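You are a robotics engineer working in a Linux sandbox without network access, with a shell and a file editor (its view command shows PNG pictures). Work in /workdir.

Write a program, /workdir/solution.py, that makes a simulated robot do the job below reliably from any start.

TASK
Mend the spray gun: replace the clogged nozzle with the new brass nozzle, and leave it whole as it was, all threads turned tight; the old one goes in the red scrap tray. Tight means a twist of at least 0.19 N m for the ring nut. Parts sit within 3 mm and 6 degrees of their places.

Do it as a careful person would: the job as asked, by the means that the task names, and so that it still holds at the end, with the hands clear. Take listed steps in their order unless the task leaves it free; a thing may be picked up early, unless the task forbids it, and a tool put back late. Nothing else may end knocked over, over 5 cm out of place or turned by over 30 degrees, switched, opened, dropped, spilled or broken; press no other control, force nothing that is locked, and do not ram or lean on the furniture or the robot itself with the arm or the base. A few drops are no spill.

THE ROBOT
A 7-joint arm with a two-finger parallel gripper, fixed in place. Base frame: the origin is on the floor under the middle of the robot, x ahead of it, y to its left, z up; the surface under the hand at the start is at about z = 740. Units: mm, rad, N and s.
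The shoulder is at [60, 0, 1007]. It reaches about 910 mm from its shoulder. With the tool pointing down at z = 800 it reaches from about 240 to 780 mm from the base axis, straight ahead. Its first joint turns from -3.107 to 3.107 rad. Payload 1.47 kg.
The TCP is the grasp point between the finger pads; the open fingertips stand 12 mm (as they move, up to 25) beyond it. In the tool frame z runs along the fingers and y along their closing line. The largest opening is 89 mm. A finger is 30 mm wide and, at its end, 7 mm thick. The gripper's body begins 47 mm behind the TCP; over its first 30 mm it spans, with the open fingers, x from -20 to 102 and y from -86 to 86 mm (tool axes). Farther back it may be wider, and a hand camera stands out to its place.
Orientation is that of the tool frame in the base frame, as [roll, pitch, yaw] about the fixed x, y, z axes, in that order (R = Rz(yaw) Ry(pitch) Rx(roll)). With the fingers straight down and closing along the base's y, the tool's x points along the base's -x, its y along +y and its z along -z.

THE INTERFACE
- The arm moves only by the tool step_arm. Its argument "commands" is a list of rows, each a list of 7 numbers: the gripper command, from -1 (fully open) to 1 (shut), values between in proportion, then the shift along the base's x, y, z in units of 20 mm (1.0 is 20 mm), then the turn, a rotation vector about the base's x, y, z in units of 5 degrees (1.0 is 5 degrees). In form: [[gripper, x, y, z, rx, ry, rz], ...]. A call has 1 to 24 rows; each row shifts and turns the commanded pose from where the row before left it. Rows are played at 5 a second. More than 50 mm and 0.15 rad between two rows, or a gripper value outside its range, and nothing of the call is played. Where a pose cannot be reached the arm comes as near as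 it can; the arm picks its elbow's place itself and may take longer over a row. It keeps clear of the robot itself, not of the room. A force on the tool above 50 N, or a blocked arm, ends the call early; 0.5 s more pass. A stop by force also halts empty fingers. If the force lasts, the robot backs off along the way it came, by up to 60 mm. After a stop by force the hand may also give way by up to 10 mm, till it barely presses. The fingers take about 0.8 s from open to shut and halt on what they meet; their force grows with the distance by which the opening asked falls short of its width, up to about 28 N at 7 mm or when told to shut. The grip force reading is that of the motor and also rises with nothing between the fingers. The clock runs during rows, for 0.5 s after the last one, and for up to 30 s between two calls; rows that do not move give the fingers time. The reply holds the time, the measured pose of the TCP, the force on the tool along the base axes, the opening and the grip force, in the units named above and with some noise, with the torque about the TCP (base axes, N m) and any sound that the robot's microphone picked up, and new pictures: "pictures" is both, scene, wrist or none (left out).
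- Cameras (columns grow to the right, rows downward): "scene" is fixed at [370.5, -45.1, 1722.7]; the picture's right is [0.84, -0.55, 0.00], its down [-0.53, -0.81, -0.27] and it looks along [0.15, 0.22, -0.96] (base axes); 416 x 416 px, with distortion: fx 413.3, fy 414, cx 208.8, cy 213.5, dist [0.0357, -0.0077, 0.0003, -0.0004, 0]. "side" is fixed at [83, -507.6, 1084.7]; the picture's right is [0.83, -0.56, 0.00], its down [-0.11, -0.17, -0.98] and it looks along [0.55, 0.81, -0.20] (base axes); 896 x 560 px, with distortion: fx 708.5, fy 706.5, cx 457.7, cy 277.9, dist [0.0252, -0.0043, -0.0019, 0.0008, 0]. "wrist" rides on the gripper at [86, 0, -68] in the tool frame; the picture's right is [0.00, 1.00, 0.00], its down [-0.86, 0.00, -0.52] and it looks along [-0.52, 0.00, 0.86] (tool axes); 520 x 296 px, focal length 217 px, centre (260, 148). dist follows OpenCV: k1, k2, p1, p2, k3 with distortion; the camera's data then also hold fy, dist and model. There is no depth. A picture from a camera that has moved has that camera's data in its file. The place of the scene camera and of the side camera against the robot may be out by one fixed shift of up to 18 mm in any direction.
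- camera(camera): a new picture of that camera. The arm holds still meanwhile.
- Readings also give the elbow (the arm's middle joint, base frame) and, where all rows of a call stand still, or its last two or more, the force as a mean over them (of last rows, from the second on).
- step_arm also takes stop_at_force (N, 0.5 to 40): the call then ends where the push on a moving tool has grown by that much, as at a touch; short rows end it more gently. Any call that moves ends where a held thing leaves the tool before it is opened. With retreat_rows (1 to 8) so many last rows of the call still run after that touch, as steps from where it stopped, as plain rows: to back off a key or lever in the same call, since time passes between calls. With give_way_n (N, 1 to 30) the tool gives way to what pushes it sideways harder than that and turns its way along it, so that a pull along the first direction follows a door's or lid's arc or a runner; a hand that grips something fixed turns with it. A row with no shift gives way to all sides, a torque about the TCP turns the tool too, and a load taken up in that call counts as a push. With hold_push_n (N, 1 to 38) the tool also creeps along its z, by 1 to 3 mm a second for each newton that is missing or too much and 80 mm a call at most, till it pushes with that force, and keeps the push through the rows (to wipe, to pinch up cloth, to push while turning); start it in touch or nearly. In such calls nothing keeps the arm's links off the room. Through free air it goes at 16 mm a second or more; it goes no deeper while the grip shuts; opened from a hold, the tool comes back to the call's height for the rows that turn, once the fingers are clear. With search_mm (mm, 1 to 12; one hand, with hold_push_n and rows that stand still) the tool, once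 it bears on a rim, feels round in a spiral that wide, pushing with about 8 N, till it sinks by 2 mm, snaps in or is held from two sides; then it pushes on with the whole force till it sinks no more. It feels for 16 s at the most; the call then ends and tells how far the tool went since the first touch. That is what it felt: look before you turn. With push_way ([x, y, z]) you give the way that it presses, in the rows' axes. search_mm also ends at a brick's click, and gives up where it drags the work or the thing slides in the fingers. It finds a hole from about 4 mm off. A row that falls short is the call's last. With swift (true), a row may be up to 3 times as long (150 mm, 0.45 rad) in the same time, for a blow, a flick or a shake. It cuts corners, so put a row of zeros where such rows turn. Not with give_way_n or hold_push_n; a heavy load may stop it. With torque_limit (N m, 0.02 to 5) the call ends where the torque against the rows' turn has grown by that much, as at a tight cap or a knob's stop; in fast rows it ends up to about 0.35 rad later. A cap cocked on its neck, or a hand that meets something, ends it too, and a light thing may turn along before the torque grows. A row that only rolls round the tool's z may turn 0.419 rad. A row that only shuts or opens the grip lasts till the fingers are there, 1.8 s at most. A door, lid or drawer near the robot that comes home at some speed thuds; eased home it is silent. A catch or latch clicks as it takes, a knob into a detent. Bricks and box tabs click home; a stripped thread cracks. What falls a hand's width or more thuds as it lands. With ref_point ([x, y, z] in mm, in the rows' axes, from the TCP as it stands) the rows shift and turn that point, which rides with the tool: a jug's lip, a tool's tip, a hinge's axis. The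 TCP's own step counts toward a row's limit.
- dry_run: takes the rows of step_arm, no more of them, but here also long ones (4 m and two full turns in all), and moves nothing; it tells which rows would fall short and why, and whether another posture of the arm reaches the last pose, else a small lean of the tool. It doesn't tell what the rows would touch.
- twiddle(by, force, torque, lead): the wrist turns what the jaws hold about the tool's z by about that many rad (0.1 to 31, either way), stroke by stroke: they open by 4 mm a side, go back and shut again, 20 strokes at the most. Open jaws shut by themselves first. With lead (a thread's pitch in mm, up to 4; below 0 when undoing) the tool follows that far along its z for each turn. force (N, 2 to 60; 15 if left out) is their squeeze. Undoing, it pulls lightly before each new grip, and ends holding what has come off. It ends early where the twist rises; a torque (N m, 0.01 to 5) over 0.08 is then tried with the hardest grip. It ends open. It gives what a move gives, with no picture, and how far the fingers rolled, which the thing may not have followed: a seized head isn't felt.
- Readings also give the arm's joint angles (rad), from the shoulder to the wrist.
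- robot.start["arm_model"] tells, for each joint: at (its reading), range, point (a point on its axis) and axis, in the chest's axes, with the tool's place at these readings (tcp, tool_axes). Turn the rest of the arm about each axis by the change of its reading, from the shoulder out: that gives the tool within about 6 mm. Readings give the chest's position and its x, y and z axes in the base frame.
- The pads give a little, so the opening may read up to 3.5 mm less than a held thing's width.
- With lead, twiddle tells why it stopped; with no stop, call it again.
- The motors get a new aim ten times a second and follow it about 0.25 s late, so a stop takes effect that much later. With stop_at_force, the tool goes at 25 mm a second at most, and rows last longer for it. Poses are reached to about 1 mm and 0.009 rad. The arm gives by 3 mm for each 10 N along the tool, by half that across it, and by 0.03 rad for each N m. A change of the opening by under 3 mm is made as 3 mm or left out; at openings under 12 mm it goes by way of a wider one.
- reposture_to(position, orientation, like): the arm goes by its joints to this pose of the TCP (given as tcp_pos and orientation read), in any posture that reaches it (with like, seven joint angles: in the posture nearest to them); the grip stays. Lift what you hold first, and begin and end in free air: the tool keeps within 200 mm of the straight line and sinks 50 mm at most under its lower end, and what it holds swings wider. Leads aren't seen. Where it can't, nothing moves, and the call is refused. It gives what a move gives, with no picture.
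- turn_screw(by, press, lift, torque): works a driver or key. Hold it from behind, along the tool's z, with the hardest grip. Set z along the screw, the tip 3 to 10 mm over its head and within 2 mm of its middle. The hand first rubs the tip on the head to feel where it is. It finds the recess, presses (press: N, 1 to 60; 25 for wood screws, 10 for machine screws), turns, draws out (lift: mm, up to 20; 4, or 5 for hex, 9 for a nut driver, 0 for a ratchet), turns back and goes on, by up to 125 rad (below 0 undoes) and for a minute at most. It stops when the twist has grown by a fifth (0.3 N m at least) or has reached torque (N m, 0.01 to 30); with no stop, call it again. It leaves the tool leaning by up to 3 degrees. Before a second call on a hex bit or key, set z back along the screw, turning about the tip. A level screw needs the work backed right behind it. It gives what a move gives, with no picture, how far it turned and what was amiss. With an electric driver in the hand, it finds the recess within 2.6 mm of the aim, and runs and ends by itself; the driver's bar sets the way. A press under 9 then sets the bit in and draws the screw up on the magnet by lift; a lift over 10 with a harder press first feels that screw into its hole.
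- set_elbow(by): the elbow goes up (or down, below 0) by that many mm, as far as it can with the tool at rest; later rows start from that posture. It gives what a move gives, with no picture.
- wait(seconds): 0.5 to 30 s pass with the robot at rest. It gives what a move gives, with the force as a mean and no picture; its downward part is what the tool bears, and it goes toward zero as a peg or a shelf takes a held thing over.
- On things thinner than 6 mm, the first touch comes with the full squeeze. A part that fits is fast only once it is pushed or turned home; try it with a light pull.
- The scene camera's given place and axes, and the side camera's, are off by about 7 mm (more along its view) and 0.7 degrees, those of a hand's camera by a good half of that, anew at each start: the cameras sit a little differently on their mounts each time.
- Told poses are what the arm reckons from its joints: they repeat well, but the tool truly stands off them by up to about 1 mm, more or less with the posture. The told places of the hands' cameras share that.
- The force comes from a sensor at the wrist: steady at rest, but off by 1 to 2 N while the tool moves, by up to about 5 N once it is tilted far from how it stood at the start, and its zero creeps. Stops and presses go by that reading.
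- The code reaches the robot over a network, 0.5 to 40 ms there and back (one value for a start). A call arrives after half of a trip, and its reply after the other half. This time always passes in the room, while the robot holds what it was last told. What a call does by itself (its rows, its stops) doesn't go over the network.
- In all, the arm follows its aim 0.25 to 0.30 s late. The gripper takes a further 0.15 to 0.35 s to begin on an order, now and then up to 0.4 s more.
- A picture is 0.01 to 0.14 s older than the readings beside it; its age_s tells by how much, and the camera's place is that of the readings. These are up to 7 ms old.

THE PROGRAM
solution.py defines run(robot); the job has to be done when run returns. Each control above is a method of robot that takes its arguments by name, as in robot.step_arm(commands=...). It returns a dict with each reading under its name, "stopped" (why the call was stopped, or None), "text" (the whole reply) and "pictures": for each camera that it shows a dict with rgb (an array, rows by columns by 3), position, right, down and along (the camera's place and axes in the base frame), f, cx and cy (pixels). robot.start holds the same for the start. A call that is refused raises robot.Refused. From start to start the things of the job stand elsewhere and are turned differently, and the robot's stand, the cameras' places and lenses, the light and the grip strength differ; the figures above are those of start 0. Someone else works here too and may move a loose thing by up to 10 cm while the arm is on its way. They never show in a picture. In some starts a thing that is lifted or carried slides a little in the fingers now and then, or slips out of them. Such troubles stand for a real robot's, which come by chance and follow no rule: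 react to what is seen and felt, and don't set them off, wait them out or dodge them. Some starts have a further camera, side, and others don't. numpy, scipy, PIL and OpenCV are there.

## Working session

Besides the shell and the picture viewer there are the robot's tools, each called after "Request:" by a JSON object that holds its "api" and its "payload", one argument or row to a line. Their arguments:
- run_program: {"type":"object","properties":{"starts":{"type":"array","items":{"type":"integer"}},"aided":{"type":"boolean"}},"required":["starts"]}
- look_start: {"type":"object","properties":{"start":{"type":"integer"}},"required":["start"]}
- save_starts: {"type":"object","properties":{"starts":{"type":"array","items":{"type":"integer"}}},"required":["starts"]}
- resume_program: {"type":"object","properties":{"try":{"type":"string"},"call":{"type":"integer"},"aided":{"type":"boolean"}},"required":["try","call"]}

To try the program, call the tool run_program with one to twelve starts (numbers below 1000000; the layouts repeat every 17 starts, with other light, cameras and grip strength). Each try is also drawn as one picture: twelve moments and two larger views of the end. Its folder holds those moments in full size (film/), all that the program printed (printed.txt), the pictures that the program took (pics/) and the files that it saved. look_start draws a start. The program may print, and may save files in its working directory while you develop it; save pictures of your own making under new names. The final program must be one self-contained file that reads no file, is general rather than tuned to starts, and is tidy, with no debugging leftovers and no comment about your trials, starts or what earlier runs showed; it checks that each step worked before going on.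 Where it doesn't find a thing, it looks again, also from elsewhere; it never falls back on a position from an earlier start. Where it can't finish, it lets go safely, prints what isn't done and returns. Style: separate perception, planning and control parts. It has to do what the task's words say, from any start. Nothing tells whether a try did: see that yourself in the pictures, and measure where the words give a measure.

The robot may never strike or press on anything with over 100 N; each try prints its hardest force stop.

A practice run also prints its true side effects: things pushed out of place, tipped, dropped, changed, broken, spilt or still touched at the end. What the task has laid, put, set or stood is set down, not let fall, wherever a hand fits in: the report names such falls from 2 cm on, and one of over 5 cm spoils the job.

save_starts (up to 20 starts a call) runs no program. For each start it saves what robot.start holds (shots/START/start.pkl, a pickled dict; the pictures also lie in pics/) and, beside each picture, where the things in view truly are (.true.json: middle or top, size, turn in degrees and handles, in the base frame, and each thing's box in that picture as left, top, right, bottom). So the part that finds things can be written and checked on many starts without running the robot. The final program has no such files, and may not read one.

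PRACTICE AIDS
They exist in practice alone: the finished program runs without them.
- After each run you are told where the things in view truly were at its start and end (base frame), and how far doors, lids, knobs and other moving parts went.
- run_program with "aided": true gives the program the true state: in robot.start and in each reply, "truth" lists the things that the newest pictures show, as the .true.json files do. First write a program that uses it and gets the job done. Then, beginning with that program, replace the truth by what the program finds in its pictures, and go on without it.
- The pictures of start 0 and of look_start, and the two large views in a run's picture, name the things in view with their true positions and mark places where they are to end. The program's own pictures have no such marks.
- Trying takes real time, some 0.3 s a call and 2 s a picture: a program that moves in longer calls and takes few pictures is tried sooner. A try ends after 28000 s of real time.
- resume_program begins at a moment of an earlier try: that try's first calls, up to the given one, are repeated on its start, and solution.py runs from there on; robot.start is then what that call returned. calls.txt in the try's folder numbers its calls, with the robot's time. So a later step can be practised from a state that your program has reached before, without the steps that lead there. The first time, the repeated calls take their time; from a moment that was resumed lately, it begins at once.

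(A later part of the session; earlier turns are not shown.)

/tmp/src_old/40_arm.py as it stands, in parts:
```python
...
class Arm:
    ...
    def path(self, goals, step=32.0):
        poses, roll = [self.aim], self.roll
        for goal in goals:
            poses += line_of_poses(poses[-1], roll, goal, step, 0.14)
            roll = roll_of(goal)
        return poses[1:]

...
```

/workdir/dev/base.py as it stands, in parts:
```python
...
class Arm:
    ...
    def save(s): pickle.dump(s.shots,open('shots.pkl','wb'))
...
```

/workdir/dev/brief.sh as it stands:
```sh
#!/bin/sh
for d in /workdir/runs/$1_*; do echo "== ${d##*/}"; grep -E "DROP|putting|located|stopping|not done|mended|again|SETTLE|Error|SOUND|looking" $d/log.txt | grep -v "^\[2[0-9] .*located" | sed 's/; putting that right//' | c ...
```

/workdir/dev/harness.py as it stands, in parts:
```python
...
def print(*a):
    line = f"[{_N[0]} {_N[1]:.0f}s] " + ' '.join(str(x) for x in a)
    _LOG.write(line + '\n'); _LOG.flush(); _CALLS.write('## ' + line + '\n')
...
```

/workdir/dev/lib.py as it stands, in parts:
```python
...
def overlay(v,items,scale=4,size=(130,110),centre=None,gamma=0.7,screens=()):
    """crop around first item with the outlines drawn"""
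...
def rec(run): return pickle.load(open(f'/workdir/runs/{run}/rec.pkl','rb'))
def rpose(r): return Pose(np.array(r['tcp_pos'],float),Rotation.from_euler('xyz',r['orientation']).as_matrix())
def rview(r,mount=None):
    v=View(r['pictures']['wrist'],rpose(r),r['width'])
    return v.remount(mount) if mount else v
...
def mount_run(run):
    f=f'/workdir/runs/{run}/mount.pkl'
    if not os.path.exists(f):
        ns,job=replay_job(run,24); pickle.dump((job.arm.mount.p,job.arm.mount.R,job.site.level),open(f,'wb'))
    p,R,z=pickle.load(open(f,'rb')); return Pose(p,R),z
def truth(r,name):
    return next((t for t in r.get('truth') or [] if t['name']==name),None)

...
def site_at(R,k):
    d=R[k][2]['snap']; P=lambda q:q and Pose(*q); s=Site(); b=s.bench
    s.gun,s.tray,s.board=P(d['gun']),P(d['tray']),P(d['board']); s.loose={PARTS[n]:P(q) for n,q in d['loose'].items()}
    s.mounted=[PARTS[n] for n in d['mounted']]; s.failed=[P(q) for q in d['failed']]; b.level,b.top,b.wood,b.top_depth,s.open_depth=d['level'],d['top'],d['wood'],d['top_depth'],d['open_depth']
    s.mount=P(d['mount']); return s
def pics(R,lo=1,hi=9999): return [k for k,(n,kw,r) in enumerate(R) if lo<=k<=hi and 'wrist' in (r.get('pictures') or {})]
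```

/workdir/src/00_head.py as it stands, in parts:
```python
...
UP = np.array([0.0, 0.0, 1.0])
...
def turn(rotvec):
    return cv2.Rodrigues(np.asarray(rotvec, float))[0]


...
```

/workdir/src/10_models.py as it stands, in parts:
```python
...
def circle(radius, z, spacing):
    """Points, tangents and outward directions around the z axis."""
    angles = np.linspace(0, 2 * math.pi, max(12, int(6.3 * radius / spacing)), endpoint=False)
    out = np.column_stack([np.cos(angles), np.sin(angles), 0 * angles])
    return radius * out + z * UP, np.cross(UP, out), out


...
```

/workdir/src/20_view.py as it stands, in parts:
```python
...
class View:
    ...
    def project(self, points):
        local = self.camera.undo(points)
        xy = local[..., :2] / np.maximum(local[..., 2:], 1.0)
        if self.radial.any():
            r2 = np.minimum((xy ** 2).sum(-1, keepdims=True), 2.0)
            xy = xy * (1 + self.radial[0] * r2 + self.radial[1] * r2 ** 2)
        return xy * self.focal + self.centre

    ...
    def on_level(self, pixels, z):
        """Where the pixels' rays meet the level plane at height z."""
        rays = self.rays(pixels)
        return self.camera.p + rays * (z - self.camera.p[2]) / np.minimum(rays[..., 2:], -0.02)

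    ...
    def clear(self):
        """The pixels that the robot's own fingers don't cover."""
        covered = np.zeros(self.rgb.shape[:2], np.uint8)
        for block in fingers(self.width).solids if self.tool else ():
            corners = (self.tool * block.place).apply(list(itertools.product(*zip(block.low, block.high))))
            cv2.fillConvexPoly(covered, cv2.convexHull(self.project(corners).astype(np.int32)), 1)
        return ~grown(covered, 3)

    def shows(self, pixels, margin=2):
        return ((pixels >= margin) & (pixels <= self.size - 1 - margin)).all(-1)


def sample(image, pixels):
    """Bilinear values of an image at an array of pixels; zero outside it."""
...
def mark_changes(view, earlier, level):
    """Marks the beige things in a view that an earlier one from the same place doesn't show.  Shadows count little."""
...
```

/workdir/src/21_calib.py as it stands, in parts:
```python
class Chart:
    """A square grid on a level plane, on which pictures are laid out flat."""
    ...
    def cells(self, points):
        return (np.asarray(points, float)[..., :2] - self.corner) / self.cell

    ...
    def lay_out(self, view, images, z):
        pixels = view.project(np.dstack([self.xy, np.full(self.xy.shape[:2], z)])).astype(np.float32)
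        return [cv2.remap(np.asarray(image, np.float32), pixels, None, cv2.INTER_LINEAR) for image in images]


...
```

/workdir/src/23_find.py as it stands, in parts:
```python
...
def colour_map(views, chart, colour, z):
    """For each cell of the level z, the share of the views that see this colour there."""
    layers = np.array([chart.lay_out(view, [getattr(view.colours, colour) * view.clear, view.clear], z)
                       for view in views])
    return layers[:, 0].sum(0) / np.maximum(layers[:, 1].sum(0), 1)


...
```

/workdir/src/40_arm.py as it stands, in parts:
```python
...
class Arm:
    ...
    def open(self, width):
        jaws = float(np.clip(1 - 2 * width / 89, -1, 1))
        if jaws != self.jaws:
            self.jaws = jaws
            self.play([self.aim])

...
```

Request:
{"api": "run_program", "payload": {
  "starts": [103,33,34,35,36,37,38,39],
  "aided": true
}}

```text
start 103: the program ran to its end; ended at 378 s after 185 calls; force stops 0; side effects: none; picture: runs/020_start103/film.png
truly, at the start (base frame, mm): plaster spray gun middle [428.0, -522.0, 818.0], turned -132.0 degrees; brass nozzle middle [567.0, -313.0, 758.0], turned -98.0 degrees; air cap middle [456.0, -492.0, 914.0], turned -132.0 degrees; ring nut middle [456.0, -492.0, 893.0], turned -132.0 degrees; clogged nozzle middle [456.0, -492.0, 902.0], turned -132.0 degrees; gun scrap top [123.0, -592.0, 744.0], turned -114.0 degrees
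truly, at the end (base frame, mm): plaster spray gun middle [428.0, -522.0, 818.0], turned -132.0 degrees; brass nozzle middle [455.0, -492.0, 902.0], turned -54.0 degrees; air cap middle [455.0, -492.0, 914.0], turned -132.0 degrees; ring nut middle [456.0, -492.0, 893.0], turned 49.0 degrees; clogged nozzle middle [120.0, -593.0, 762.0], turned 168.0 degrees; gun scrap top [123.0, -592.0, 744.0], turned -114.0 degrees; red scrap tray middle [123.0, -592.0, 752.0], turned -114.0 degrees; blue work shorts middle [119.0, -934.0, 773.0], its own corners (two of the hem, then the upper outer ends) [[79.0, -958.0, 741.0], [177.0, -1044.0, 741.0], [250.0, -969.0, 746.0], [164.0, -846.0, 742.0]], the middle of its top edge [187.0, -973.0, 741.0], 18% lying open

start 33: the program ran to its end; ended at 365 s after 189 calls; force stops 0; side effects: none; picture: runs/020_start33/film.png
truly, at the start (base frame, mm): plaster spray gun middle [547.0, 150.0, 818.0], turned -130.0 degrees; brass nozzle middle [659.0, 324.0, 758.0], turned -163.0 degrees; air cap middle [573.0, 182.0, 914.0], turned -130.0 degrees; ring nut middle [573.0, 182.0, 893.0], turned -130.0 degrees; clogged nozzle middle [573.0, 182.0, 902.0], turned -130.0 degrees; gun scrap top [565.0, -67.0, 744.0], turned -85.0 degrees
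truly, at the end (base frame, mm): plaster spray gun middle [547.0, 150.0, 818.0], turned -130.0 degrees; brass nozzle middle [573.0, 182.0, 902.0], turned 170.0 degrees; air cap middle [573.0, 182.0, 914.0], turned -129.0 degrees; ring nut middle [573.0, 182.0, 893.0], turned 158.0 degrees; clogged nozzle middle [564.0, -67.0, 762.0], turned -160.0 degrees; gun scrap top [565.0, -67.0, 744.0], turned -85.0 degrees; red scrap tray middle [565.0, -67.0, 752.0], turned -85.0 degrees; blue work shorts middle [794.0, -327.0, 773.0], its own corners (two of the hem, then the upper outer ends) [[784.0, -372.0, 741.0], [913.0, -363.0, 741.0], [912.0, -259.0, 746.0], [764.0, -233.0, 742.0]], the middle of its top edge [870.0, -306.0, 741.0], 18% lying open

start 34: the program ran to its end; ended at 553 s after 271 calls; force stops 0; side effects: none; picture: runs/020_start34/film.png
truly, at the start (base frame, mm): plaster spray gun middle [517.0, 159.0, 818.0], turned -79.0 degrees; brass nozzle middle [545.0, 429.0, 758.0], turned 88.0 degrees; air cap middle [510.0, 199.0, 914.0], turned -79.0 degrees; ring nut middle [510.0, 199.0, 893.0], turned -79.0 degrees; clogged nozzle middle [510.0, 199.0, 902.0], turned -79.0 degrees; gun scrap top [587.0, -76.0, 744.0], turned -80.0 degrees; red scrap tray middle [587.0, -76.0, 752.0], turned -80.0 degrees
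truly, at the end (base frame, mm): plaster spray gun middle [517.0, 159.0, 818.0], turned -79.0 degrees; brass nozzle middle [510.0, 199.0, 902.0], turned 47.0 degrees; air cap middle [510.0, 199.0, 914.0], turned -81.0 degrees; ring nut middle [510.0, 199.0, 893.0], turned -163.0 degrees; clogged nozzle middle [589.0, -74.0, 762.0], turned -131.0 degrees; gun scrap top [588.0, -76.0, 744.0], turned -80.0 degrees; red scrap tray middle [588.0, -76.0, 752.0], turned -80.0 degrees; blue work shorts middle [744.0, -326.0, 773.0], its own corners (two of the hem, then the upper outer ends) [[734.0, -372.0, 741.0], [863.0, -363.0, 741.0], [862.0, -259.0, 746.0], [714.0, -233.0, 742.0]], the middle of its top edge [820.0, -306.0, 741.0], 18% lying open; spray gun leaflet middle [882.0, 157.0, 873.0], turned -85.0 degrees

start 35: the program ran to its end; ended at 375 s after 190 calls; force stops 0; side effects: none; picture: runs/020_start35/film.png
truly, at the start (base frame, mm): plaster spray gun middle [428.0, -522.0, 818.0], turned -132.0 degrees; brass nozzle middle [567.0, -313.0, 758.0], turned -98.0 degrees; air cap middle [456.0, -492.0, 914.0], turned -132.0 degrees; ring nut middle [456.0, -492.0, 893.0], turned -132.0 degrees; clogged nozzle middle [456.0, -492.0, 902.0], turned -132.0 degrees; gun scrap top [123.0, -592.0, 744.0], turned -114.0 degrees; spares board middle [511.0, -291.0, 751.0], turned -134.0 degrees
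truly, at the end (base frame, mm): plaster spray gun middle [428.0, -522.0, 818.0], turned -132.0 degrees; brass nozzle middle [455.0, -492.0, 902.0], turned -53.0 degrees; air cap middle [456.0, -492.0, 914.0], turned -133.0 degrees; ring nut middle [455.0, -492.0, 893.0], turned 50.0 degrees; clogged nozzle middle [122.0, -594.0, 762.0], turned 168.0 degrees; gun scrap top [123.0, -592.0, 744.0], turned -114.0 degrees; red scrap tray middle [123.0, -592.0, 752.0], turned -114.0 degrees; blue work shorts middle [119.0, -934.0, 773.0], its own corners (two of the hem, then the upper outer ends) [[79.0, -958.0, 741.0], [177.0, -1044.0, 741.0], [250.0, -969.0, 746.0], [164.0, -846.0, 742.0]], the middle of its top edge [187.0, -973.0, 741.0], 18% lying open

start 36: the program ran to its end; ended at 200 s after 110 calls; force stops 0; side effects: gun clogged was dropped, not set down; picture: runs/020_start36/film.png
truly, at the start (base frame, mm): plaster spray gun middle [592.0, 416.0, 818.0], turned -45.0 degrees; brass nozzle middle [394.0, 462.0, 758.0], turned 15.0 degrees; air cap middle [563.0, 445.0, 914.0], turned -45.0 degrees; ring nut middle [563.0, 445.0, 893.0], turned -45.0 degrees; clogged nozzle middle [563.0, 445.0, 902.0], turned -45.0 degrees; gun scrap top [691.0, 156.0, 744.0], turned -17.0 degrees
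truly, at the end (base frame, mm): plaster spray gun middle [588.0, 415.0, 818.0], turned -44.0 degrees; brass nozzle middle [394.0, 462.0, 758.0], turned 15.0 degrees; air cap middle [366.0, 350.0, 758.0], turned -45.0 degrees; ring nut middle [490.0, 326.0, 751.0], turned -110.0 degrees; clogged nozzle middle [482.0, 598.0, 751.0], turned 168.0 degrees; gun scrap top [691.0, 156.0, 744.0], turned -17.0 degrees; spray gun leaflet middle [777.0, 566.0, 873.0], turned -45.0 degrees; spares board middle [361.0, 533.0, 751.0], turned -35.0 degrees; red scrap tray middle [691.0, 156.0, 752.0], turned -17.0 degrees

start 37: the program ran to its end; ended at 379 s after 192 calls; force stops 0; side effects: none; picture: runs/020_start37/film.png
truly, at the start (base frame, mm): plaster spray gun middle [525.0, 132.0, 818.0], turned -69.0 degrees; brass nozzle middle [559.0, 345.0, 768.0], turned 34.0 degrees; air cap middle [511.0, 170.0, 914.0], turned -69.0 degrees; ring nut middle [511.0, 170.0, 893.0], turned -69.0 degrees; clogged nozzle middle [511.0, 170.0, 902.0], turned -69.0 degrees; gun scrap top [596.0, -130.0, 744.0], turned -88.0 degrees
truly, at the end (base frame, mm): plaster spray gun middle [525.0, 132.0, 818.0], turned -69.0 degrees; brass nozzle middle [511.0, 170.0, 902.0], turned 22.0 degrees; air cap middle [511.0, 171.0, 914.0], turned -69.0 degrees; ring nut middle [511.0, 170.0, 893.0], turned -155.0 degrees; clogged nozzle middle [595.0, -132.0, 762.0], turned -151.0 degrees; gun scrap top [596.0, -130.0, 744.0], turned -88.0 degrees; red scrap tray middle [596.0, -130.0, 752.0], turned -88.0 degrees; blue work shorts middle [744.0, -326.0, 773.0], its own corners (two of the hem, then the upper outer ends) [[734.0, -372.0, 741.0],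 [863.0, -363.0, 741.0], [862.0, -259.0, 746.0], [714.0, -233.0, 742.0]], the middle of its top edge [820.0, -306.0, 741.0], 18% lying open; spray gun leaflet middle [863.0, 151.0, 873.0], turned -96.0 degrees

start 38: the program ran to its end; ended at 379 s after 197 calls; force stops 0; side effects: none; picture: runs/020_start38/film.png
truly, at the start (base frame, mm): plaster spray gun middle [427.0, 363.0, 818.0], turned -73.0 degrees; brass nozzle middle [261.0, 544.0, 758.0], turned -45.0 degrees; air cap middle [416.0, 401.0, 914.0], turned -73.0 degrees; ring nut middle [416.0, 401.0, 893.0], turned -73.0 degrees; clogged nozzle middle [416.0, 401.0, 902.0], turned -73.0 degrees; gun scrap top [616.0, 241.0, 744.0], turned -51.0 degrees
truly, at the end (base frame, mm): plaster spray gun middle [427.0, 363.0, 818.0], turned -73.0 degrees; brass nozzle middle [416.0, 402.0, 902.0], turned -66.0 degrees; air cap middle [416.0, 402.0, 914.0], turned -73.0 degrees; ring nut middle [415.0, 401.0, 893.0], turned -134.0 degrees; clogged nozzle middle [614.0, 242.0, 762.0], turned -138.0 degrees; gun scrap top [616.0, 241.0, 744.0], turned -51.0 degrees; red scrap tray middle [616.0, 241.0, 752.0], turned -51.0 degrees; blue work shorts middle [934.0, 190.0, 773.0], its own corners (two of the hem, then the upper outer ends) [[958.0, 150.0, 741.0], [1044.0, 248.0, 741.0], [969.0, 321.0, 746.0], [846.0, 235.0, 742.0]], the middle of its top edge [973.0, 258.0, 741.0], 18% lying open

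start 39: the program ran to its end; ended at 441 s after 226 calls; force stops 0; side effects: none; picture: runs/020_start39/film.png
truly, at the start (base frame, mm): plaster spray gun middle [498.0, -182.0, 818.0], turned -160.0 degrees; brass nozzle middle [638.0, 49.0, 751.0], turned -102.0 degrees; air cap middle [536.0, -168.0, 914.0], turned -160.0 degrees; ring nut middle [536.0, -168.0, 893.0], turned -160.0 degrees; clogged nozzle middle [536.0, -168.0, 902.0], turned -160.0 degrees; gun scrap top [555.0, -435.0, 744.0], turned -90.0 degrees
truly, at the end (base frame, mm): plaster spray gun middle [498.0, -182.0, 818.0], turned -160.0 degrees; brass nozzle middle [537.0, -168.0, 902.0], turned 76.0 degrees; air cap middle [537.0, -168.0, 914.0], turned -160.0 degrees; ring nut middle [536.0, -168.0, 893.0], turned 131.0 degrees; clogged nozzle middle [555.0, -435.0, 762.0], turned 170.0 degrees; gun scrap top [555.0, -435.0, 744.0], turned -90.0 degrees; red scrap tray middle [555.0, -435.0, 752.0], turned -90.0 degrees; blue work shorts middle [744.0, -677.0, 773.0], its own corners (two of the hem, then the upper outer ends) [[734.0, -722.0, 741.0], [863.0, -713.0, 741.0], [862.0, -609.0, 746.0], [714.0, -583.0, 742.0]], the middle of its top edge [820.0, -656.0, 741.0], 18% lying open; spray gun leaflet middle [894.0, -232.0, 873.0], turned -87.0 degrees
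```

```bash
cd /workdir/runs && tail -n 22 020_start36/log.txt | cut -c1-220; awk '$1>=86 && $1<=106' 020_start36/moves.txt | cut -c1-330
```

```text
[20 37s] calib [ 2.9 -0.8 -4.2] 739.5988373790207 [562.8 445.1 739.8]
[24 47s] examine brass nozzle [394.  460.  739.8] [array([394. , 463. , 739.6])] 0.67
[24 47s] located brass nozzle [393.6 462.  757.8] 0.9 -34
[27 54s] gun [562.6 445.4 739.8] [-0.2  0.3  0. ] -44.7 0.58
[33 64s] unscrew [564.  444.4 908. ] [ 2.1 -1.2 -0.3]
[40 75s] unscrew [564.3 444.5 910.1] [ 0.  -2.9  0.4]
[48 87s] unscrew [564.1 444.5 911.9] [-0.6 -3.   0.4]
[54 97s] unscrew [563.5 444.7 913.7] [0.5 0.7 0.3]
[60 106s] unscrew [563.2 444.8 915.5] [-0.3  0.6  0.2]
[66 116s] unscrew [563.3 444.4 918.2] [ 0.   0.2 -0.2]
[70 127s] set down ring nut True [0.1 0.3 1.5] 2.07 0
[76 140s] gun [563.  445.4 739.8] [ 0.4 -0.   0. ] -44.9 0.59
[82 154s] set down air cap True [0.3 0.4 3.9] -1.63 0
[87 162s] gun [562.8 445.2 739.8] [-0.2 -0.2  0. ] -44.9 0.57
[92 172s] the clogged nozzle has slipped out; putting that right
[96 178s] head clogged nozzle [562.8 445.2 739.8] (array([ -6.6, -19.7,   7.1]), 88.7, 138.3, 0.35)
[96 178s] located clogged nozzle [553.3 443.3 891.3] 88.7 99
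[99 185s] pick moving clogged nozzle [ 0.7 -0.4  0. ] 0.28 -0.57 0 50.0 [4.5 0. ]
[106 195s] stopping: the clogged nozzle is stuck on the gun
[108 197s] the clogged nozzle has slipped out; putting that right
[110 200s] not done: the clogged nozzle isn't in the tray; the brass nozzle isn't on the gun; the air cap and the ring nut aren't both in place; the ring nut isn't tight
[110 200s] END cpu 11
86 step_arm n13 {} t161.2 [563.0, 445.6, 971.9] [-3.14, 0.003, -0.778] F[0.1, 0.0, 0.7] M[-0.02, 0.0, -0.01] w36.5 j7 1.508   brass [394.0, 462.0, 758.0] y15.0 t0 | air c [366.0, 350.0, 758.0] y-45.0 t0 | ring  [490.0, 326.0, 751.0] y-110.0 t0 | clogg [563.0, 445.0, 902.0] y-45.0 t0 
87 step_arm n1 {'pictures': 'wrist'} t162.0 [562.9, 445.6, 971.5] [3.142, 0.002, -0.787] F[0.0, -0.2, 0.3] M[0.02, 0.0, -0.01] w36.5 j7 1.517   brass [394.0, 462.0, 758.0] y15.0 t0 | air c [366.0, 350.0, 758.0] y-45.0 t0 | ring  [490.0, 326.0, 751.0] y-110.0 t0 | clogg [563.0, 445.0, 902.0] y-45.0 t0 
88 step_arm n1 {} t162.9 [562.3, 445.4, 959.2] [3.142, 0.004, -0.787] F[0.0, -0.2, 0.2] M[0.03, -0.01, 0.0] w36.5 j7 1.517   brass [394.0, 462.0, 758.0] y15.0 t0 | air c [366.0, 350.0, 758.0] y-45.0 t0 | ring  [490.0, 326.0, 751.0] y-110.0 t0 | clogg [563.0, 445.0, 902.0] y-45.0 t0 
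89 step_arm n12 {'stop_at_force': 4.0} t165.9 [562.7, 445.2, 922.5] [3.142, 0.004, -0.787] F[-0.1, -0.1, 0.5] M[0.0, -0.01, 0.0] w36.5 j7 1.517   brass [394.0, 462.0, 758.0] y15.0 t0 | air c [366.0, 350.0, 758.0] y-45.0 t0 | ring  [490.0, 326.0, 751.0] y-110.0 t0 | clogg [563.0, 445.0, 902.0] y-45.0 t0 
90 step_arm n1 {} t167.2 [562.7, 445.1, 922.6] [3.142, 0.004, -0.787] F[-0.2, -0.3, 0.6] M[0.0, 0.0, 0.0] w22.0 j7 1.517   brass [394.0, 462.0, 758.0] y15.0 t0 | air c [366.0, 350.0, 758.0] y-45.0 t0 | ring  [490.0, 326.0, 751.0] y-110.0 t0 | clogg [563.0, 445.0, 902.0] y-45.0 t0 
91 step_arm n17 {'stop_at_force': 5.0} t170.2 [563.1, 445.1, 959.9] [3.142, 0.004, -0.787] F[-0.1, -0.1, 0.4] M[-0.01, -0.02, -0.01] w0.0 j7 1.517 stopped in row 13: the held thing left the tool; the commanded pose is now the measured on  brass [394.0, 462.0, 758.0] y15.0 t0 | air c [366.0, 350.0, 758.0] y-45.0 t0 | ring  [490.0
92 step_arm n1 {} t171.6 [563.2, 445.1, 960.0] [3.142, 0.004, -0.787] F[0.1, 0.0, 0.4] M[-0.02, 0.02, 0.0] w35.9 j7 1.517   brass [394.0, 462.0, 758.0] y15.0 t0 | air c [366.0, 350.0, 758.0] y-45.0 t0 | ring  [490.0, 326.0, 751.0] y-110.0 t0 | clogg [515.0, 590.0, 751.0] y-12.0 t90 
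93 step_arm n3 {} t172.7 [563.1, 445.2, 972.1] [3.142, 0.004, -0.787] F[0.2, -0.3, 0.3] M[0.03, 0.03, -0.01] w35.9 j7 1.517   brass [394.0, 462.0, 758.0] y15.0 t0 | air c [366.0, 350.0, 758.0] y-45.0 t0 | ring  [490.0, 326.0, 751.0] y-110.0 t0 | clogg [482.0, 598.0, 751.0] y168.0 t90 
94 step_arm n1 {'pictures': 'wrist'} t173.4 [563.1, 445.2, 971.9] [3.142, 0.004, -0.787] F[0.2, -0.2, 0.3] M[0.0, 0.02, -0.01] w35.9 j7 1.517   brass [394.0, 462.0, 758.0] y15.0 t0 | air c [366.0, 350.0, 758.0] y-45.0 t0 | ring  [490.0, 326.0, 751.0] y-110.0 t0 | clogg [482.0, 598.0, 751.0] y168.0 t90 
95 step_arm n15 {} t177.0 [563.3, 445.0, 972.1] [3.14, 0.001, 0.913] F[0.0, -0.2, 0.3] M[0.02, 0.0, 0.0] w35.9 j7 -0.112   brass [394.0, 462.0, 758.0] y15.0 t0 | air c [366.0, 350.0, 758.0] y-45.0 t0 | ring  [490.0, 326.0, 751.0] y-110.0 t0 | clogg [482.0, 598.0, 751.0] y168.0 t90 
96 step_arm n1 {'pictures': 'wrist'} t177.7 [563.3, 444.9, 972.1] [3.14, 0.001, 0.911] F[0.1, -0.3, 0.3] M[0.04, 0.01, 0.0] w35.9 j7 -0.11   brass [394.0, 462.0, 758.0] y15.0 t0 | air c [366.0, 350.0, 758.0] y-45.0 t0 | ring  [490.0, 326.0, 751.0] y-110.0 t0 | clogg [482.0, 598.0, 751.0] y168.0 t90 
97 step_arm n1 {} t182.0 [563.3, 445.0, 972.1] [3.14, 0.001, 0.911] F[0.0, -0.3, 0.3] M[0.04, 0.0, 0.0] w50.0 j7 -0.11   brass [394.0, 462.0, 758.0] y15.0 t0 | air c [366.0, 350.0, 758.0] y-45.0 t0 | ring  [490.0, 326.0, 751.0] y-110.0 t0 | clogg [482.0, 598.0, 751.0] y168.0 t90 
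98 step_arm n8 {} t184.1 [553.8, 443.4, 957.2] [3.14, 0.002, 0.157] F[0.1, -0.5, 0.4] M[0.06, 0.02, -0.01] w50.0 j7 0.621   brass [394.0, 462.0, 758.0] y15.0 t0 | air c [366.0, 350.0, 758.0] y-45.0 t0 | ring  [490.0, 326.0, 751.0] y-110.0 t0 | clogg [482.0, 598.0, 751.0] y168.0 t90 
99 step_arm n1 {'pictures': 'wrist'} t184.9 [553.6, 443.5, 956.9] [3.14, 0.003, 0.159] F[0.2, -0.5, 0.5] M[0.06, 0.04, 0.0] w50.0 j7 0.621   brass [394.0, 462.0, 758.0] y15.0 t0 | air c [366.0, 350.0, 758.0] y-45.0 t0 | ring  [490.0, 326.0, 751.0] y-110.0 t0 | clogg [482.0, 598.0, 751.0] y168.0 t90 
100 step_arm n1 {} t185.6 [554.7, 443.0, 943.6] [3.14, 0.002, 0.159] F[0.2, -0.4, 0.7] M[0.04, 0.02, -0.02] w50.0 j7 0.621   brass [394.0, 462.0, 758.0] y15.0 t0 | air c [366.0, 350.0, 758.0] y-45.0 t0 | ring  [490.0, 326.0, 751.0] y-110.0 t0 | clogg [482.0, 598.0, 751.0] y168.0 t90 
101 step_arm n13 {'stop_at_force': 4.0} t188.8 [554.3, 443.2, 906.9] [3.14, 0.003, 0.159] F[0.2, -0.2, 0.5] M[0.02, 0.03, 0.0] w50.0 j7 0.625   brass [394.0, 462.0, 758.0] y15.0 t0 | air c [366.0, 350.0, 758.0] y-45.0 t0 | ring  [490.0, 326.0, 751.0] y-110.0 t0 | clogg [482.0, 598.0, 751.0] y168.0 t90 
102 step_arm n1 {} t190.4 [554.2, 443.4, 906.8] [3.14, 0.004, 0.161] F[0.7, 0.1, 0.6] M[0.31, 0.01, 0.14] w39.5 j7 0.623   brass [394.0, 462.0, 758.0] y15.0 t0 | air c [366.0, 350.0, 758.0] y-45.0 t0 | ring  [490.0, 326.0, 751.0] y-110.0 t0 | clogg [482.0, 598.0, 751.0] y168.0 t90 
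103 step_arm n22 {'stop_at_force': 5.0} t191.5 [554.2, 443.4, 906.9] [3.14, 0.004, 0.161] F[-0.2, -0.6, 0.6] M[0.09, 0.03, -0.04] w39.5 j7 0.623 stopped in row 3: the force on the tool changed by as much as was asked; the commanded pos  brass [394.0, 462.0, 758.0] y15.0 t0 | air c [366.0, 350.0, 758.0] y-45.0 t0 | ring  [490.0, 
104 step_arm n22 {'stop_at_force': 5.0} t192.7 [554.2, 443.4, 906.9] [3.14, 0.004, 0.162] F[0.6, 0.2, 0.5] M[0.02, 0.03, 0.22] w39.1 j7 0.621 stopped in row 3: the force on the tool changed by as much as was asked; the commanded pos  brass [394.0, 462.0, 758.0] y15.0 t0 | air c [366.0, 350.0, 758.0] y-45.0 t0 | ring  [490.0, 326
105 step_arm n22 {'stop_at_force': 5.0} t193.8 [554.2, 443.4, 906.9] [3.14, 0.004, 0.162] F[0.6, -0.3, 0.6] M[0.28, 0.03, 0.22] w39.1 j7 0.621 stopped in row 3: the force on the tool changed by as much as was asked; the commanded pos  brass [394.0, 462.0, 758.0] y15.0 t0 | air c [366.0, 350.0, 758.0] y-45.0 t0 | ring  [490.0, 32
106 step_arm n22 {'stop_at_force': 5.0} t194.9 [554.2, 443.4, 906.9] [3.14, 0.005, 0.162] F[0.0, -0.2, 0.6] M[-0.22, 0.04, 0.02] w39.1 j7 0.62 stopped in row 3: the force on the tool changed by as much as was asked; the commanded pos  brass [394.0, 462.0, 758.0] y15.0 t0 | air c [366.0, 350.0, 758.0] y-45.0 t0 | ring  [490.0, 32
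```

```bash
cd /workdir && dev/brief.sh 020 | grep -v "^== 020_start36" | head -70
```

```text
== 020_start103
[185 378s] the spray gun is mended
== 020_start33
[110 205s] search [-0.8 -0.4 -0.9] [ 0.  -0.2  0.7] stopped in row 2: it sank and bears again, or is held from two sides; the comm
[189 365s] the spray gun is mended
== 020_start34
[110 225s] search [-1.  -0.5 -1.3] [ 0.2 -0.3  1. ] stopped in row 2: it sank and bears again, or is held from two sides; the comm
[125 254s] the air cap has slipped out
[144 292s] located air cap [430.8  36.5 757.1] 100.1 25
[151 306s] the jaws didn't shut on the air cap
[155 313s] located air cap [430.6  37.7 756.7] 100.1 25
[169 342s] located air cap [415.9 -27.5 756.6] 101.0 84
[176 359s] the air cap has slipped out
[180 366s] located air cap [432.5  -2.9 757.1] 100.9 95
[194 398s] located air cap [415.2 -24.7 757.5] 0.7 114
[271 553s] the spray gun is mended
== 020_start35
[190 375s] the spray gun is mended
[92 172s] the clogged nozzle has slipped out
[96 178s] located clogged nozzle [553.3 443.3 891.3] 88.7 99
[106 195s] stopping: the clogged nozzle is stuck on the gun
[108 197s] the clogged nozzle has slipped out
[110 200s] not done: the clogged nozzle isn't in the tray; the brass nozzle isn't on the gun; the air cap and the ring nut aren't 
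== 020_start37
[108 208s] search [-0.8 -0.4 -0.9] [ 0.1 -0.3  0.5] stopped in row 2: it sank and bears again, or is held from two sides; the comm
[192 379s] the spray gun is mended
== 020_start38
[197 379s] the spray gun is mended
== 020_start39
[104 199s] the brass nozzle has slipped out
[112 213s] located brass nozzle [513.3 167.7 749.9] 88.9 14
[127 245s] located brass nozzle [ 415.9 -449.4  757.4] 1.3 -42
[139 269s] search [-1.1  0.1 -0.8] [ 0.2 -0.1  0.8] stopped in row 2: it sank and bears again, or is held from two sides; the comm
[226 441s] the spray gun is mended
```

```bash
cd /workdir && cat dev/mont.py; cat > dev/v1.py <<'E'
from lib import *
ims=[]
def crop(run,k,p,size=(120,100),scale=3):
    R=rec(run); s=site_at(R,k); v=rview(R[k][2],s.mount)
    return overlay(v,[],scale=scale,size=size,centre=v.project(np.array(p,float)),gamma=0.9)
for run,ks in (('020_start36',(87,94,96)),('018_start21',(167,169)),('018_start22',(171,173)),('018_start25',(108,110,160,162)),('018_start26',(156,))):
    R=rec(run)
    for k in ks:
        s=site_at(R,k); ims.append(crop(run,k,s.gun.p+160*UP))
import PIL.Image as I
W=4
while len(ims)%W: ims.append(ims[0]*0)
I.fromarray(np.vstack([np.hstack(ims[i:i+W]) for i in range(0,len(ims),W)])).save('/workdir/pics/a.png')
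E
cd dev && python v1.py
```

```text
import sys
from PIL import Image, ImageDraw
def mont(files,out,cols=3,scale=1.0,crop=None,labels=None):
    ims=[Image.open(f) if isinstance(f,str) else Image.fromarray(f) for f in files]
    if crop: ims=[im.crop(crop) for im in ims]
    ims=[im.resize((int(im.width*scale),int(im.height*scale)),Image.BICUBIC) for im in ims]
    w=max(i.width for i in ims); h=max(i.height for i in ims)
    M=Image.new('RGB',(w*min(cols,len(ims)),h*((len(ims)+cols-1)//cols))); d=ImageDraw.Draw(M)
    for k,im in enumerate(ims):
        M.paste(im,((k%cols)*w,(k//cols)*h))
        lab=labels[k] if labels else (files[k].split('/')[-1] if isinstance(files[k],str) else str(k))
        d.text(((k%cols)*w+3,(k//cols)*h+3),lab,fill=(255,255,0),font_size=14)
    M.save(out)
if __name__=='__main__':
    mont(sys.argv[4:],sys.argv[1],int(sys.argv[2]),float(sys.argv[3]))
```

View /workdir/pics/a.png

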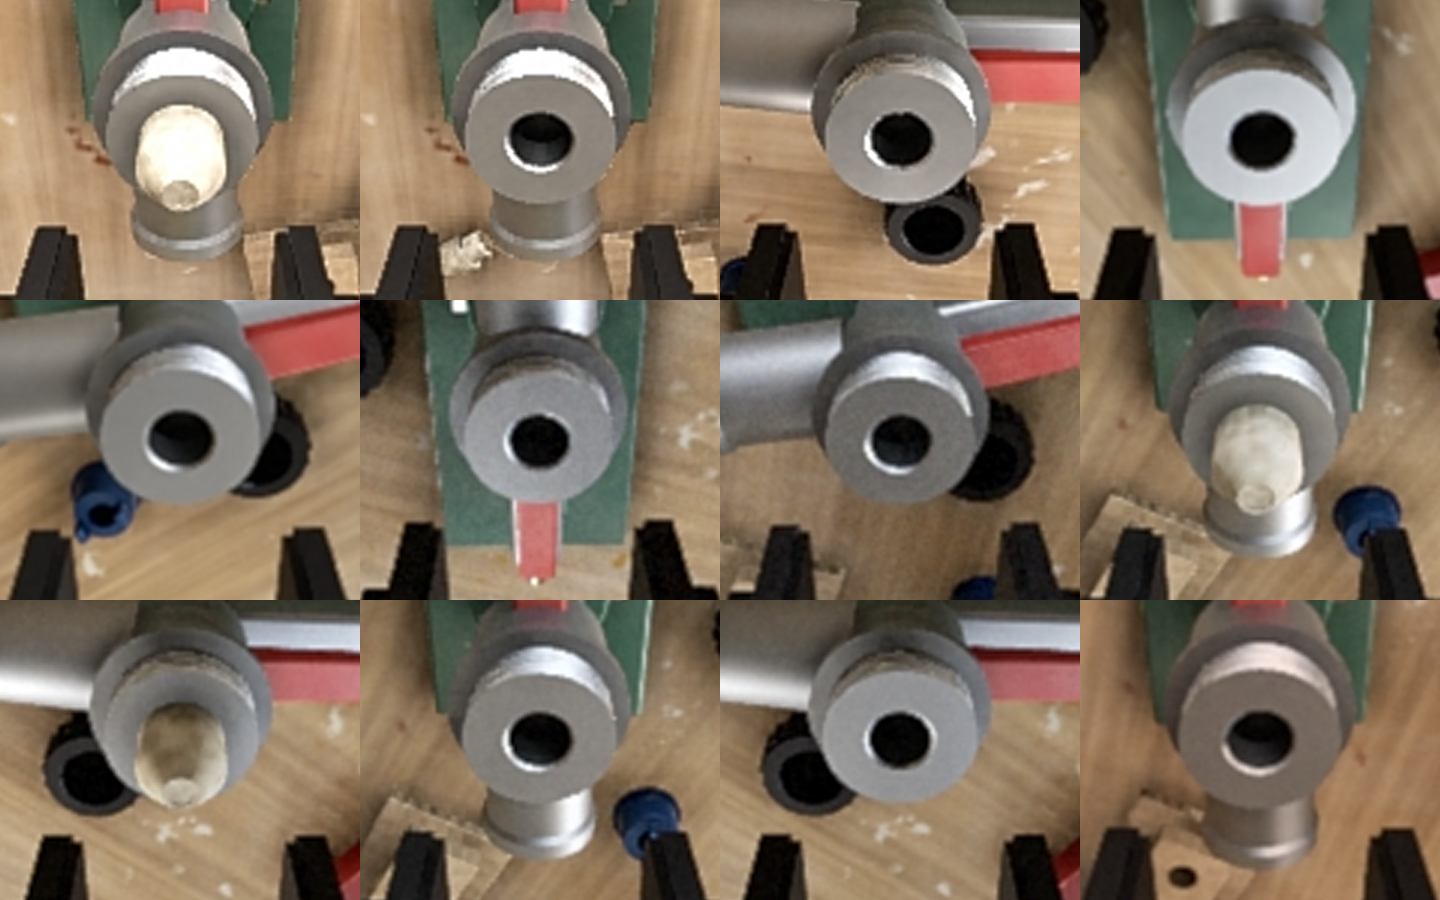

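```bash
cd /workdir/dev && cat > v2.py <<'E'
from lib import *
import PIL.Image as I
def survey_ks(R,lo): 
    ks=pics(R,lo); return ks[:5]
rows=[]
for run,lo in (('018_start21',137),('018_start22',114),('018_start26',99)):
    R=rec(run); first=pics(R,5)[:5]; ks=pics(R,lo+ (2 if run.endswith('21') else 0))[:5]
    s=site_at(R,ks[-1]); t=truth(R[ks[-1]][2],'clogged nozzle'); print(run,first,ks,t and t['centre'], {k.name:v.p for k,v in s.loose.items()}, s.gun.p)
    t=t or next(truth(R[k][2],'clogged nozzle') for k in range(ks[-1],0,-1) if truth(R[k][2],'clogged nozzle'))
    V=[mark_changes(rview(R[k][2],s.mount),rview(R[f][2],s.mount),s.level) for k,f in zip(ks,first)]
    chart=Chart(s.gun.p,640,2.0)
    m=colour_map(V,chart,'changed',s.level+14)
    rgb=np.dstack(chart.lay_out(V[2],list(np.moveaxis(V[2].rgb,-1,0)),s.level+10))
    rgb2=np.dstack(chart.lay_out(V[1],list(np.moveaxis(V[1].rgb,-1,0)),s.level+10))
    a=[np.ascontiguousarray(x.astype(np.uint8)) for x in (rgb,rgb2,np.dstack([m*255]*3))]
    for x in a: cv2.circle(x,tuple(chart.cells(t['centre']).astype(int)),16,(0,255,0),1)
    rows.append(np.hstack(a))
I.fromarray(np.vstack(rows)).resize((1440,1440)).save('/workdir/pics/a.png')
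E
python v2.py
```

```text
018_start21 [6, 8, 10, 12, 14] [141, 143, 145, 147, 149] [622.0, 431.0, 751.0] {'brass nozzle': array([260.19, 544.56, 738.95]), 'ring nut': array([327.67, 347.27, 737.98]), 'air cap': array([281.27, 419.95, 739.5 ])} [415.1  402.25 739.14]
018_start22 [6, 8, 10, 12, 14] [116, 118, 120, 122, 124] [697.0, -289.0, 751.0] {'brass nozzle': array([619.71,  54.04, 750.46]), 'ring nut': array([473.53, -87.06, 738.93]), 'air cap': array([440.26,  25.02, 740.01])} [ 535.77 -167.72  739.76]
018_start26 [6, 8, 10, 12, 14] [101, 103, 105, 107, 109] [531.0, -178.0, 751.0] {'brass nozzle': array([696.87, 209.23, 750.72]), 'ring nut': array([489.48,   2.19, 761.71]), 'air cap': array([ 515.48, -124.7 ,  740.19])} [636.98   2.92 740.22]
```

View /workdir/pics/a.png

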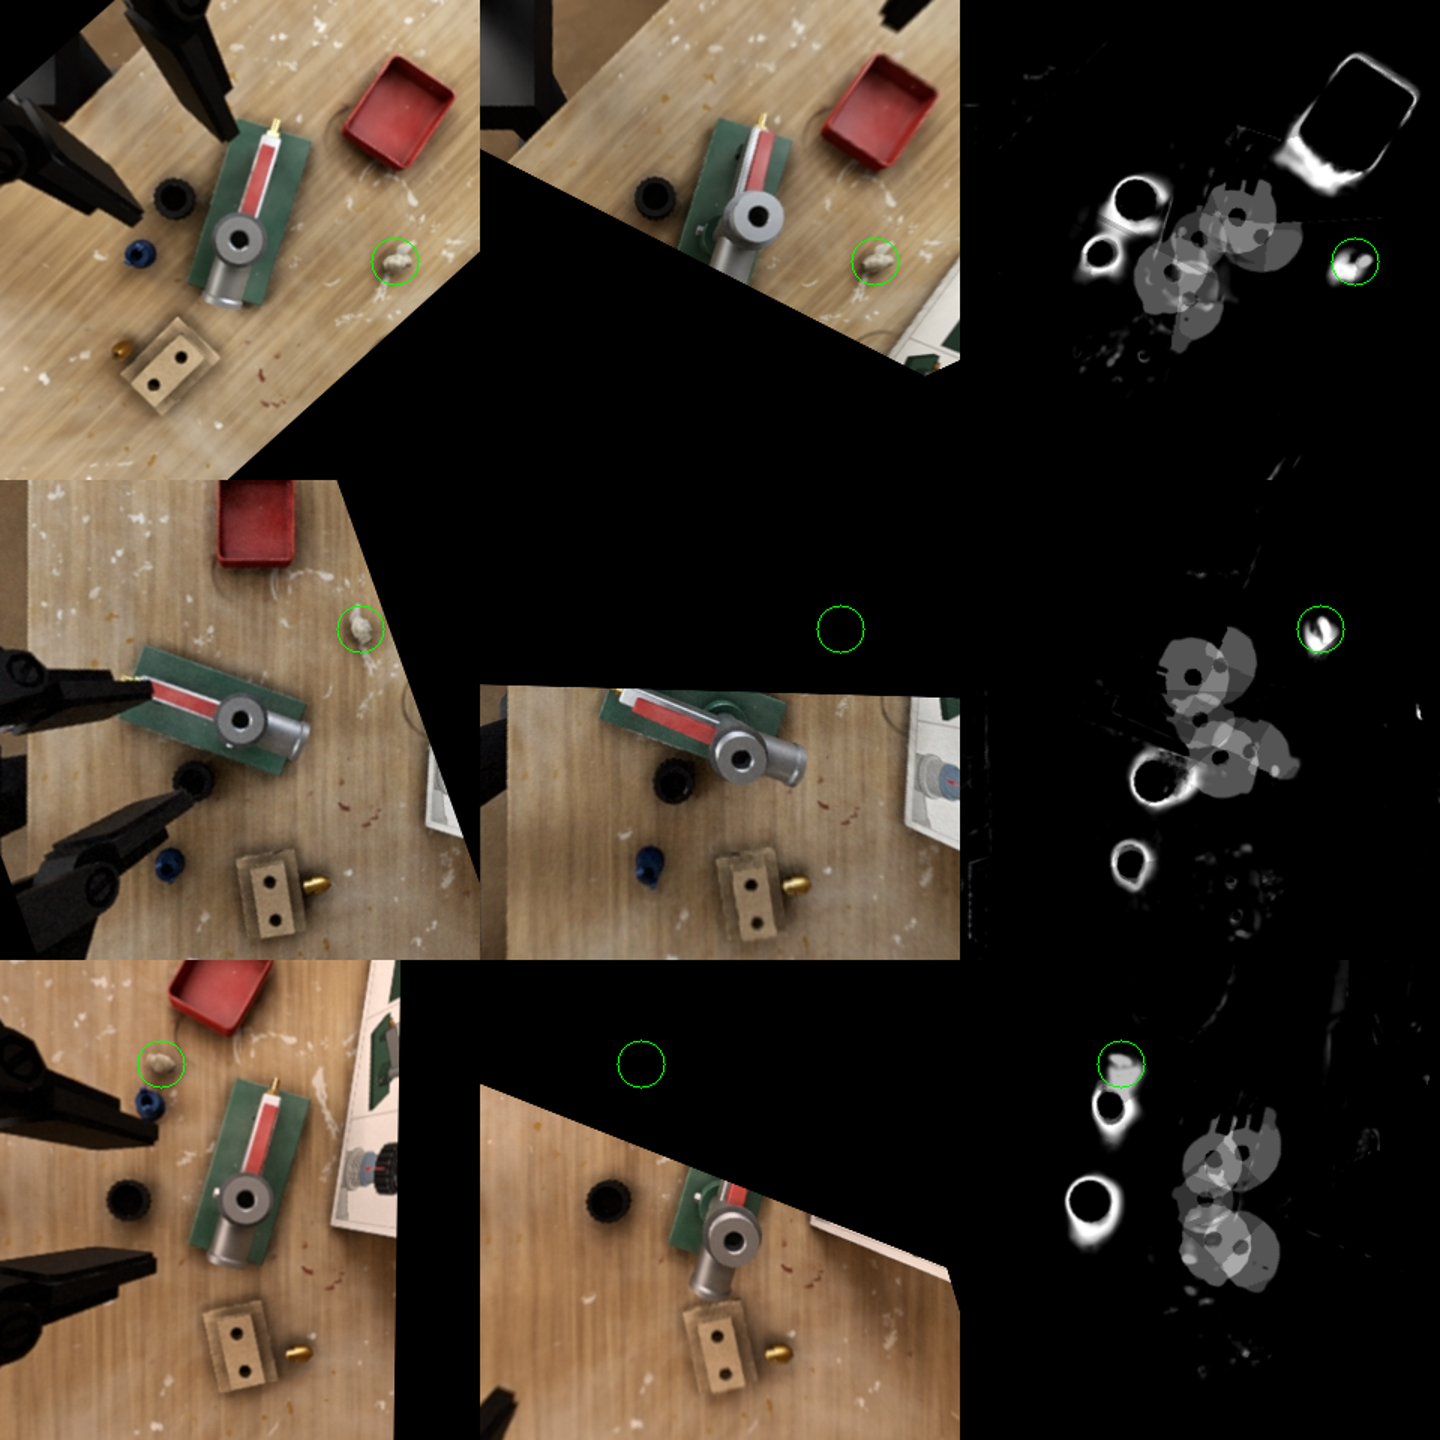

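```bash
cd /workdir/dev && cat > v3.py <<'E'
from lib import *
def tpose2(t,part):
    R=turn(math.radians(t['yaw'])*UP)
    return t
cases=[]
for d in sorted(glob.glob('/workdir/runs/01[78]_*')):
    run=os.path.basename(d); R=rec(run); first=pics(R,5)[:5]
    tools=[rpose(R[f][2]) for f in first]
    ks=pics(R,30)
    for i in range(len(ks)-4):
        if all(np.linalg.norm(rpose(R[ks[i+j]][2]).p-tools[j].p)<3 for j in range(5)):
            t=next((truth(R[k][2],'clogged nozzle') for k in ks[i:i+5][::-1] if truth(R[k][2],'clogged nozzle')),None)
            if t and t['centre'][2]<790: cases.append((run,first,ks[i:i+5],t)); print(run,ks[i],t['centre'],t['yaw'],t['tilt'])
pickle.dump(cases,open('oldcases.pkl','wb'))
for run,first,ks,t in cases:
    R=rec(run); mount,level=mount_run(run)
    A=[];B=[]
    for k,f in zip(ks,first):
        v,e=rview(R[k][2],mount),rview(R[f][2],mount)
        c=np.array(t['centre'],float); q=v.project(c)
        if not v.shows(q,15) or not v.clear[int(q[1]),int(q[0])]: continue
        pixels = np.dstack(np.meshgrid(np.arange(v.size[0]), np.arange(v.size[1])))
        before = e.project(v.on_level(pixels, level))
        ch=cv2.GaussianBlur(v.colours.log - sample(e.colours.log, before), (0, 0), 1.0); ch-=np.median(ch.reshape(-1,3),0)
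        f3=np.dstack([ch.mean(-1),ch[...,0]-ch[...,1],ch[...,1]-ch[...,2]])
        dist=np.linalg.norm(pixels-q,axis=-1)*np.linalg.norm(c-v.camera.p)/217
        A.append(f3[dist<7]); sh=(dist>19)&(dist<35)&(f3[...,0]<-0.12); B.append(f3[sh])
    A=np.vstack(A);B=np.vstack(B)
    print(run,'noz',np.percentile(A,[15,50,85],axis=0).T.ravel(),'| sh',len(B),np.percentile(B,[15,50,85],axis=0).T.ravel() if len(B) else '')
E
python v3.py
```

```text
017_start12 111 [540.0, -46.0, 755.0] -7.0 90
017_start12 132 [540.0, -46.0, 755.0] -7.0 90
017_start12 156 [540.0, -47.0, 755.0] -7.0 90
017_start12 183 [540.0, -47.0, 755.0] -7.0 90
017_start16 100 [729.0, -69.0, 751.0] -139.0 90
017_start19 102 [682.0, 170.0, 755.0] -147.0 90
017_start19 127 [682.0, 170.0, 755.0] -147.0 90
017_start19 152 [683.0, 170.0, 755.0] -149.0 90
017_start19 187 [683.0, 170.0, 755.0] -149.0 90
017_start19 210 [702.0, 172.0, 755.0] 32.0 90
017_start20 108 [602.0, -145.0, 762.0] -104.0 0
017_start20 135 [602.0, -145.0, 762.0] -104.0 0
018_start21 141 [622.0, 431.0, 751.0] -101.0 90
018_start22 116 [697.0, -289.0, 751.0] -25.0 90
018_start22 145 [697.0, -289.0, 751.0] -25.0 90
018_start25 124 [578.0, -300.0, 751.0] -59.0 90
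018_start26 101 [531.0, -178.0, 751.0] -71.0 90
018_start26 130 [531.0, -178.0, 751.0] -71.0 90
018_start28 102 [597.0, 10.0, 751.0] -87.0 90
018_start28 258 [647.0, -128.0, 755.0] -88.0 90
017_start12 noz [ 0.29  0.55  0.98 -0.93 -0.71 -0.54  0.06  0.1   0.14] | sh 1079 [-0.5  -0.24 -0.14 -0.04  0.02  0.1  -0.01  0.01  0.04]
017_start12 noz [ 0.31  0.54  0.93 -0.94 -0.72 -0.55  0.06  0.1   0.14] | sh 1123 [-0.53 -0.25 -0.14 -0.03  0.02  0.1  -0.01  0.01  0.03]
017_start12 noz [ 0.33  0.58  0.86 -0.94 -0.72 -0.54  0.05  0.11  0.14] | sh 1087 [-0.51 -0.26 -0.14 -0.04  0.02  0.09 -0.01  0.    0.04]
017_start12 noz [ 0.29  0.54  0.79 -0.94 -0.72 -0.54  0.05  0.12  0.14] | sh 1264 [-0.52 -0.24 -0.14 -0.02  0.02  0.09 -0.01  0.    0.03]
017_start16 noz [-0.34  0.05  0.33 -0.16 -0.12 -0.08 -0.2  -0.14 -0.09] | sh 844 [-0.64 -0.29 -0.16  0.    0.02  0.05 -0.01  0.01  0.05]
017_start19 noz [ 0.28  0.56  0.92 -0.92 -0.7  -0.43  0.05  0.12  0.15] | sh 977 [-0.56 -0.25 -0.15 -0.06  0.    0.15 -0.01  0.02  0.06]
017_start19 noz [ 0.25  0.62  0.89 -0.91 -0.69 -0.44  0.06  0.11  0.16] | sh 888 [-0.57 -0.29 -0.16 -0.06  0.01  0.18 -0.01  0.02  0.06]
017_start19 noz [ 0.22  0.6   0.89 -0.91 -0.7  -0.45  0.06  0.11  0.16] | sh 930 [-0.54 -0.27 -0.15 -0.07  0.01  0.16 -0.01  0.01  0.06]
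017_start19 noz [ 0.27  0.61  0.85 -0.91 -0.72 -0.43  0.07  0.11  0.15] | sh 930 [-0.57 -0.27 -0.15 -0.06  0.01  0.15 -0.01  0.01  0.07]
017_start19 noz [ 0.48  0.72  0.99 -1.   -0.79 -0.58  0.01  0.07  0.11] | sh 689 [-0.66 -0.32 -0.16 -0.23  0.02  0.18  0.02  0.08  0.24]
017_start20 noz [-0.22  0.18  0.57 -0.69 -0.49 -0.31  0.06  0.14  0.19] | sh 431 [-0.78 -0.33 -0.14  0.01  0.11  0.25  0.    0.02  0.07]
017_start20 noz [-0.22  0.13  0.55 -0.68 -0.49 -0.31  0.07  0.14  0.19] | sh 493 [-0.72 -0.29 -0.14  0.01  0.1   0.23 -0.01  0.02  0.06]
018_start21 noz [-0.23 -0.05  0.06 -0.05 -0.01  0.01 -0.05  0.01  0.05] | sh 1293 [-0.57 -0.32 -0.16  0.01  0.03  0.05  0.01  0.02  0.05]
018_start22 noz [-0.16 -0.02  0.11 -0.07 -0.03 -0.   -0.08 -0.    0.04] | sh 1035 [-0.59 -0.35 -0.19  0.01  0.03  0.05 -0.    0.02  0.04]
018_start22 noz [-0.2  -0.05  0.1  -0.07 -0.03  0.   -0.08  0.    0.05] | sh 1106 [-0.6  -0.34 -0.18  0.01  0.03  0.05  0.    0.02  0.04]
018_start25 noz [-0.07  0.1   0.24 -0.12 -0.1  -0.07 -0.13 -0.09 -0.06] | sh 1268 [-0.44 -0.26 -0.15  0.    0.02  0.04 -0.    0.01  0.04]
018_start26 noz [-0.32 -0.13  1.92 -0.07 -0.05  0.01 -0.07 -0.04  0.12] | sh 1213 [-0.63 -0.37 -0.17  0.02  0.03  0.06  0.    0.02  0.05]
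018_start26 noz [-0.3  -0.12  1.9  -0.07 -0.06  0.01 -0.07 -0.05  0.13] | sh 1196 [-0.63 -0.37 -0.17  0.02  0.03  0.06  0.    0.02  0.05]
018_start28 noz [-0.1  -0.    0.09 -0.11 -0.1  -0.08 -0.12 -0.09 -0.07] | sh 1866 [-0.42 -0.25 -0.16 -0.    0.01  0.03 -0.    0.02  0.03]
018_start28 noz [ 0.37  0.56  0.7  -0.96 -0.86 -0.82  0.07  0.08  0.09] | sh 1183 [-0.52 -0.31 -0.17 -0.02  0.06  0.16 -0.    0.04  0.09]
```

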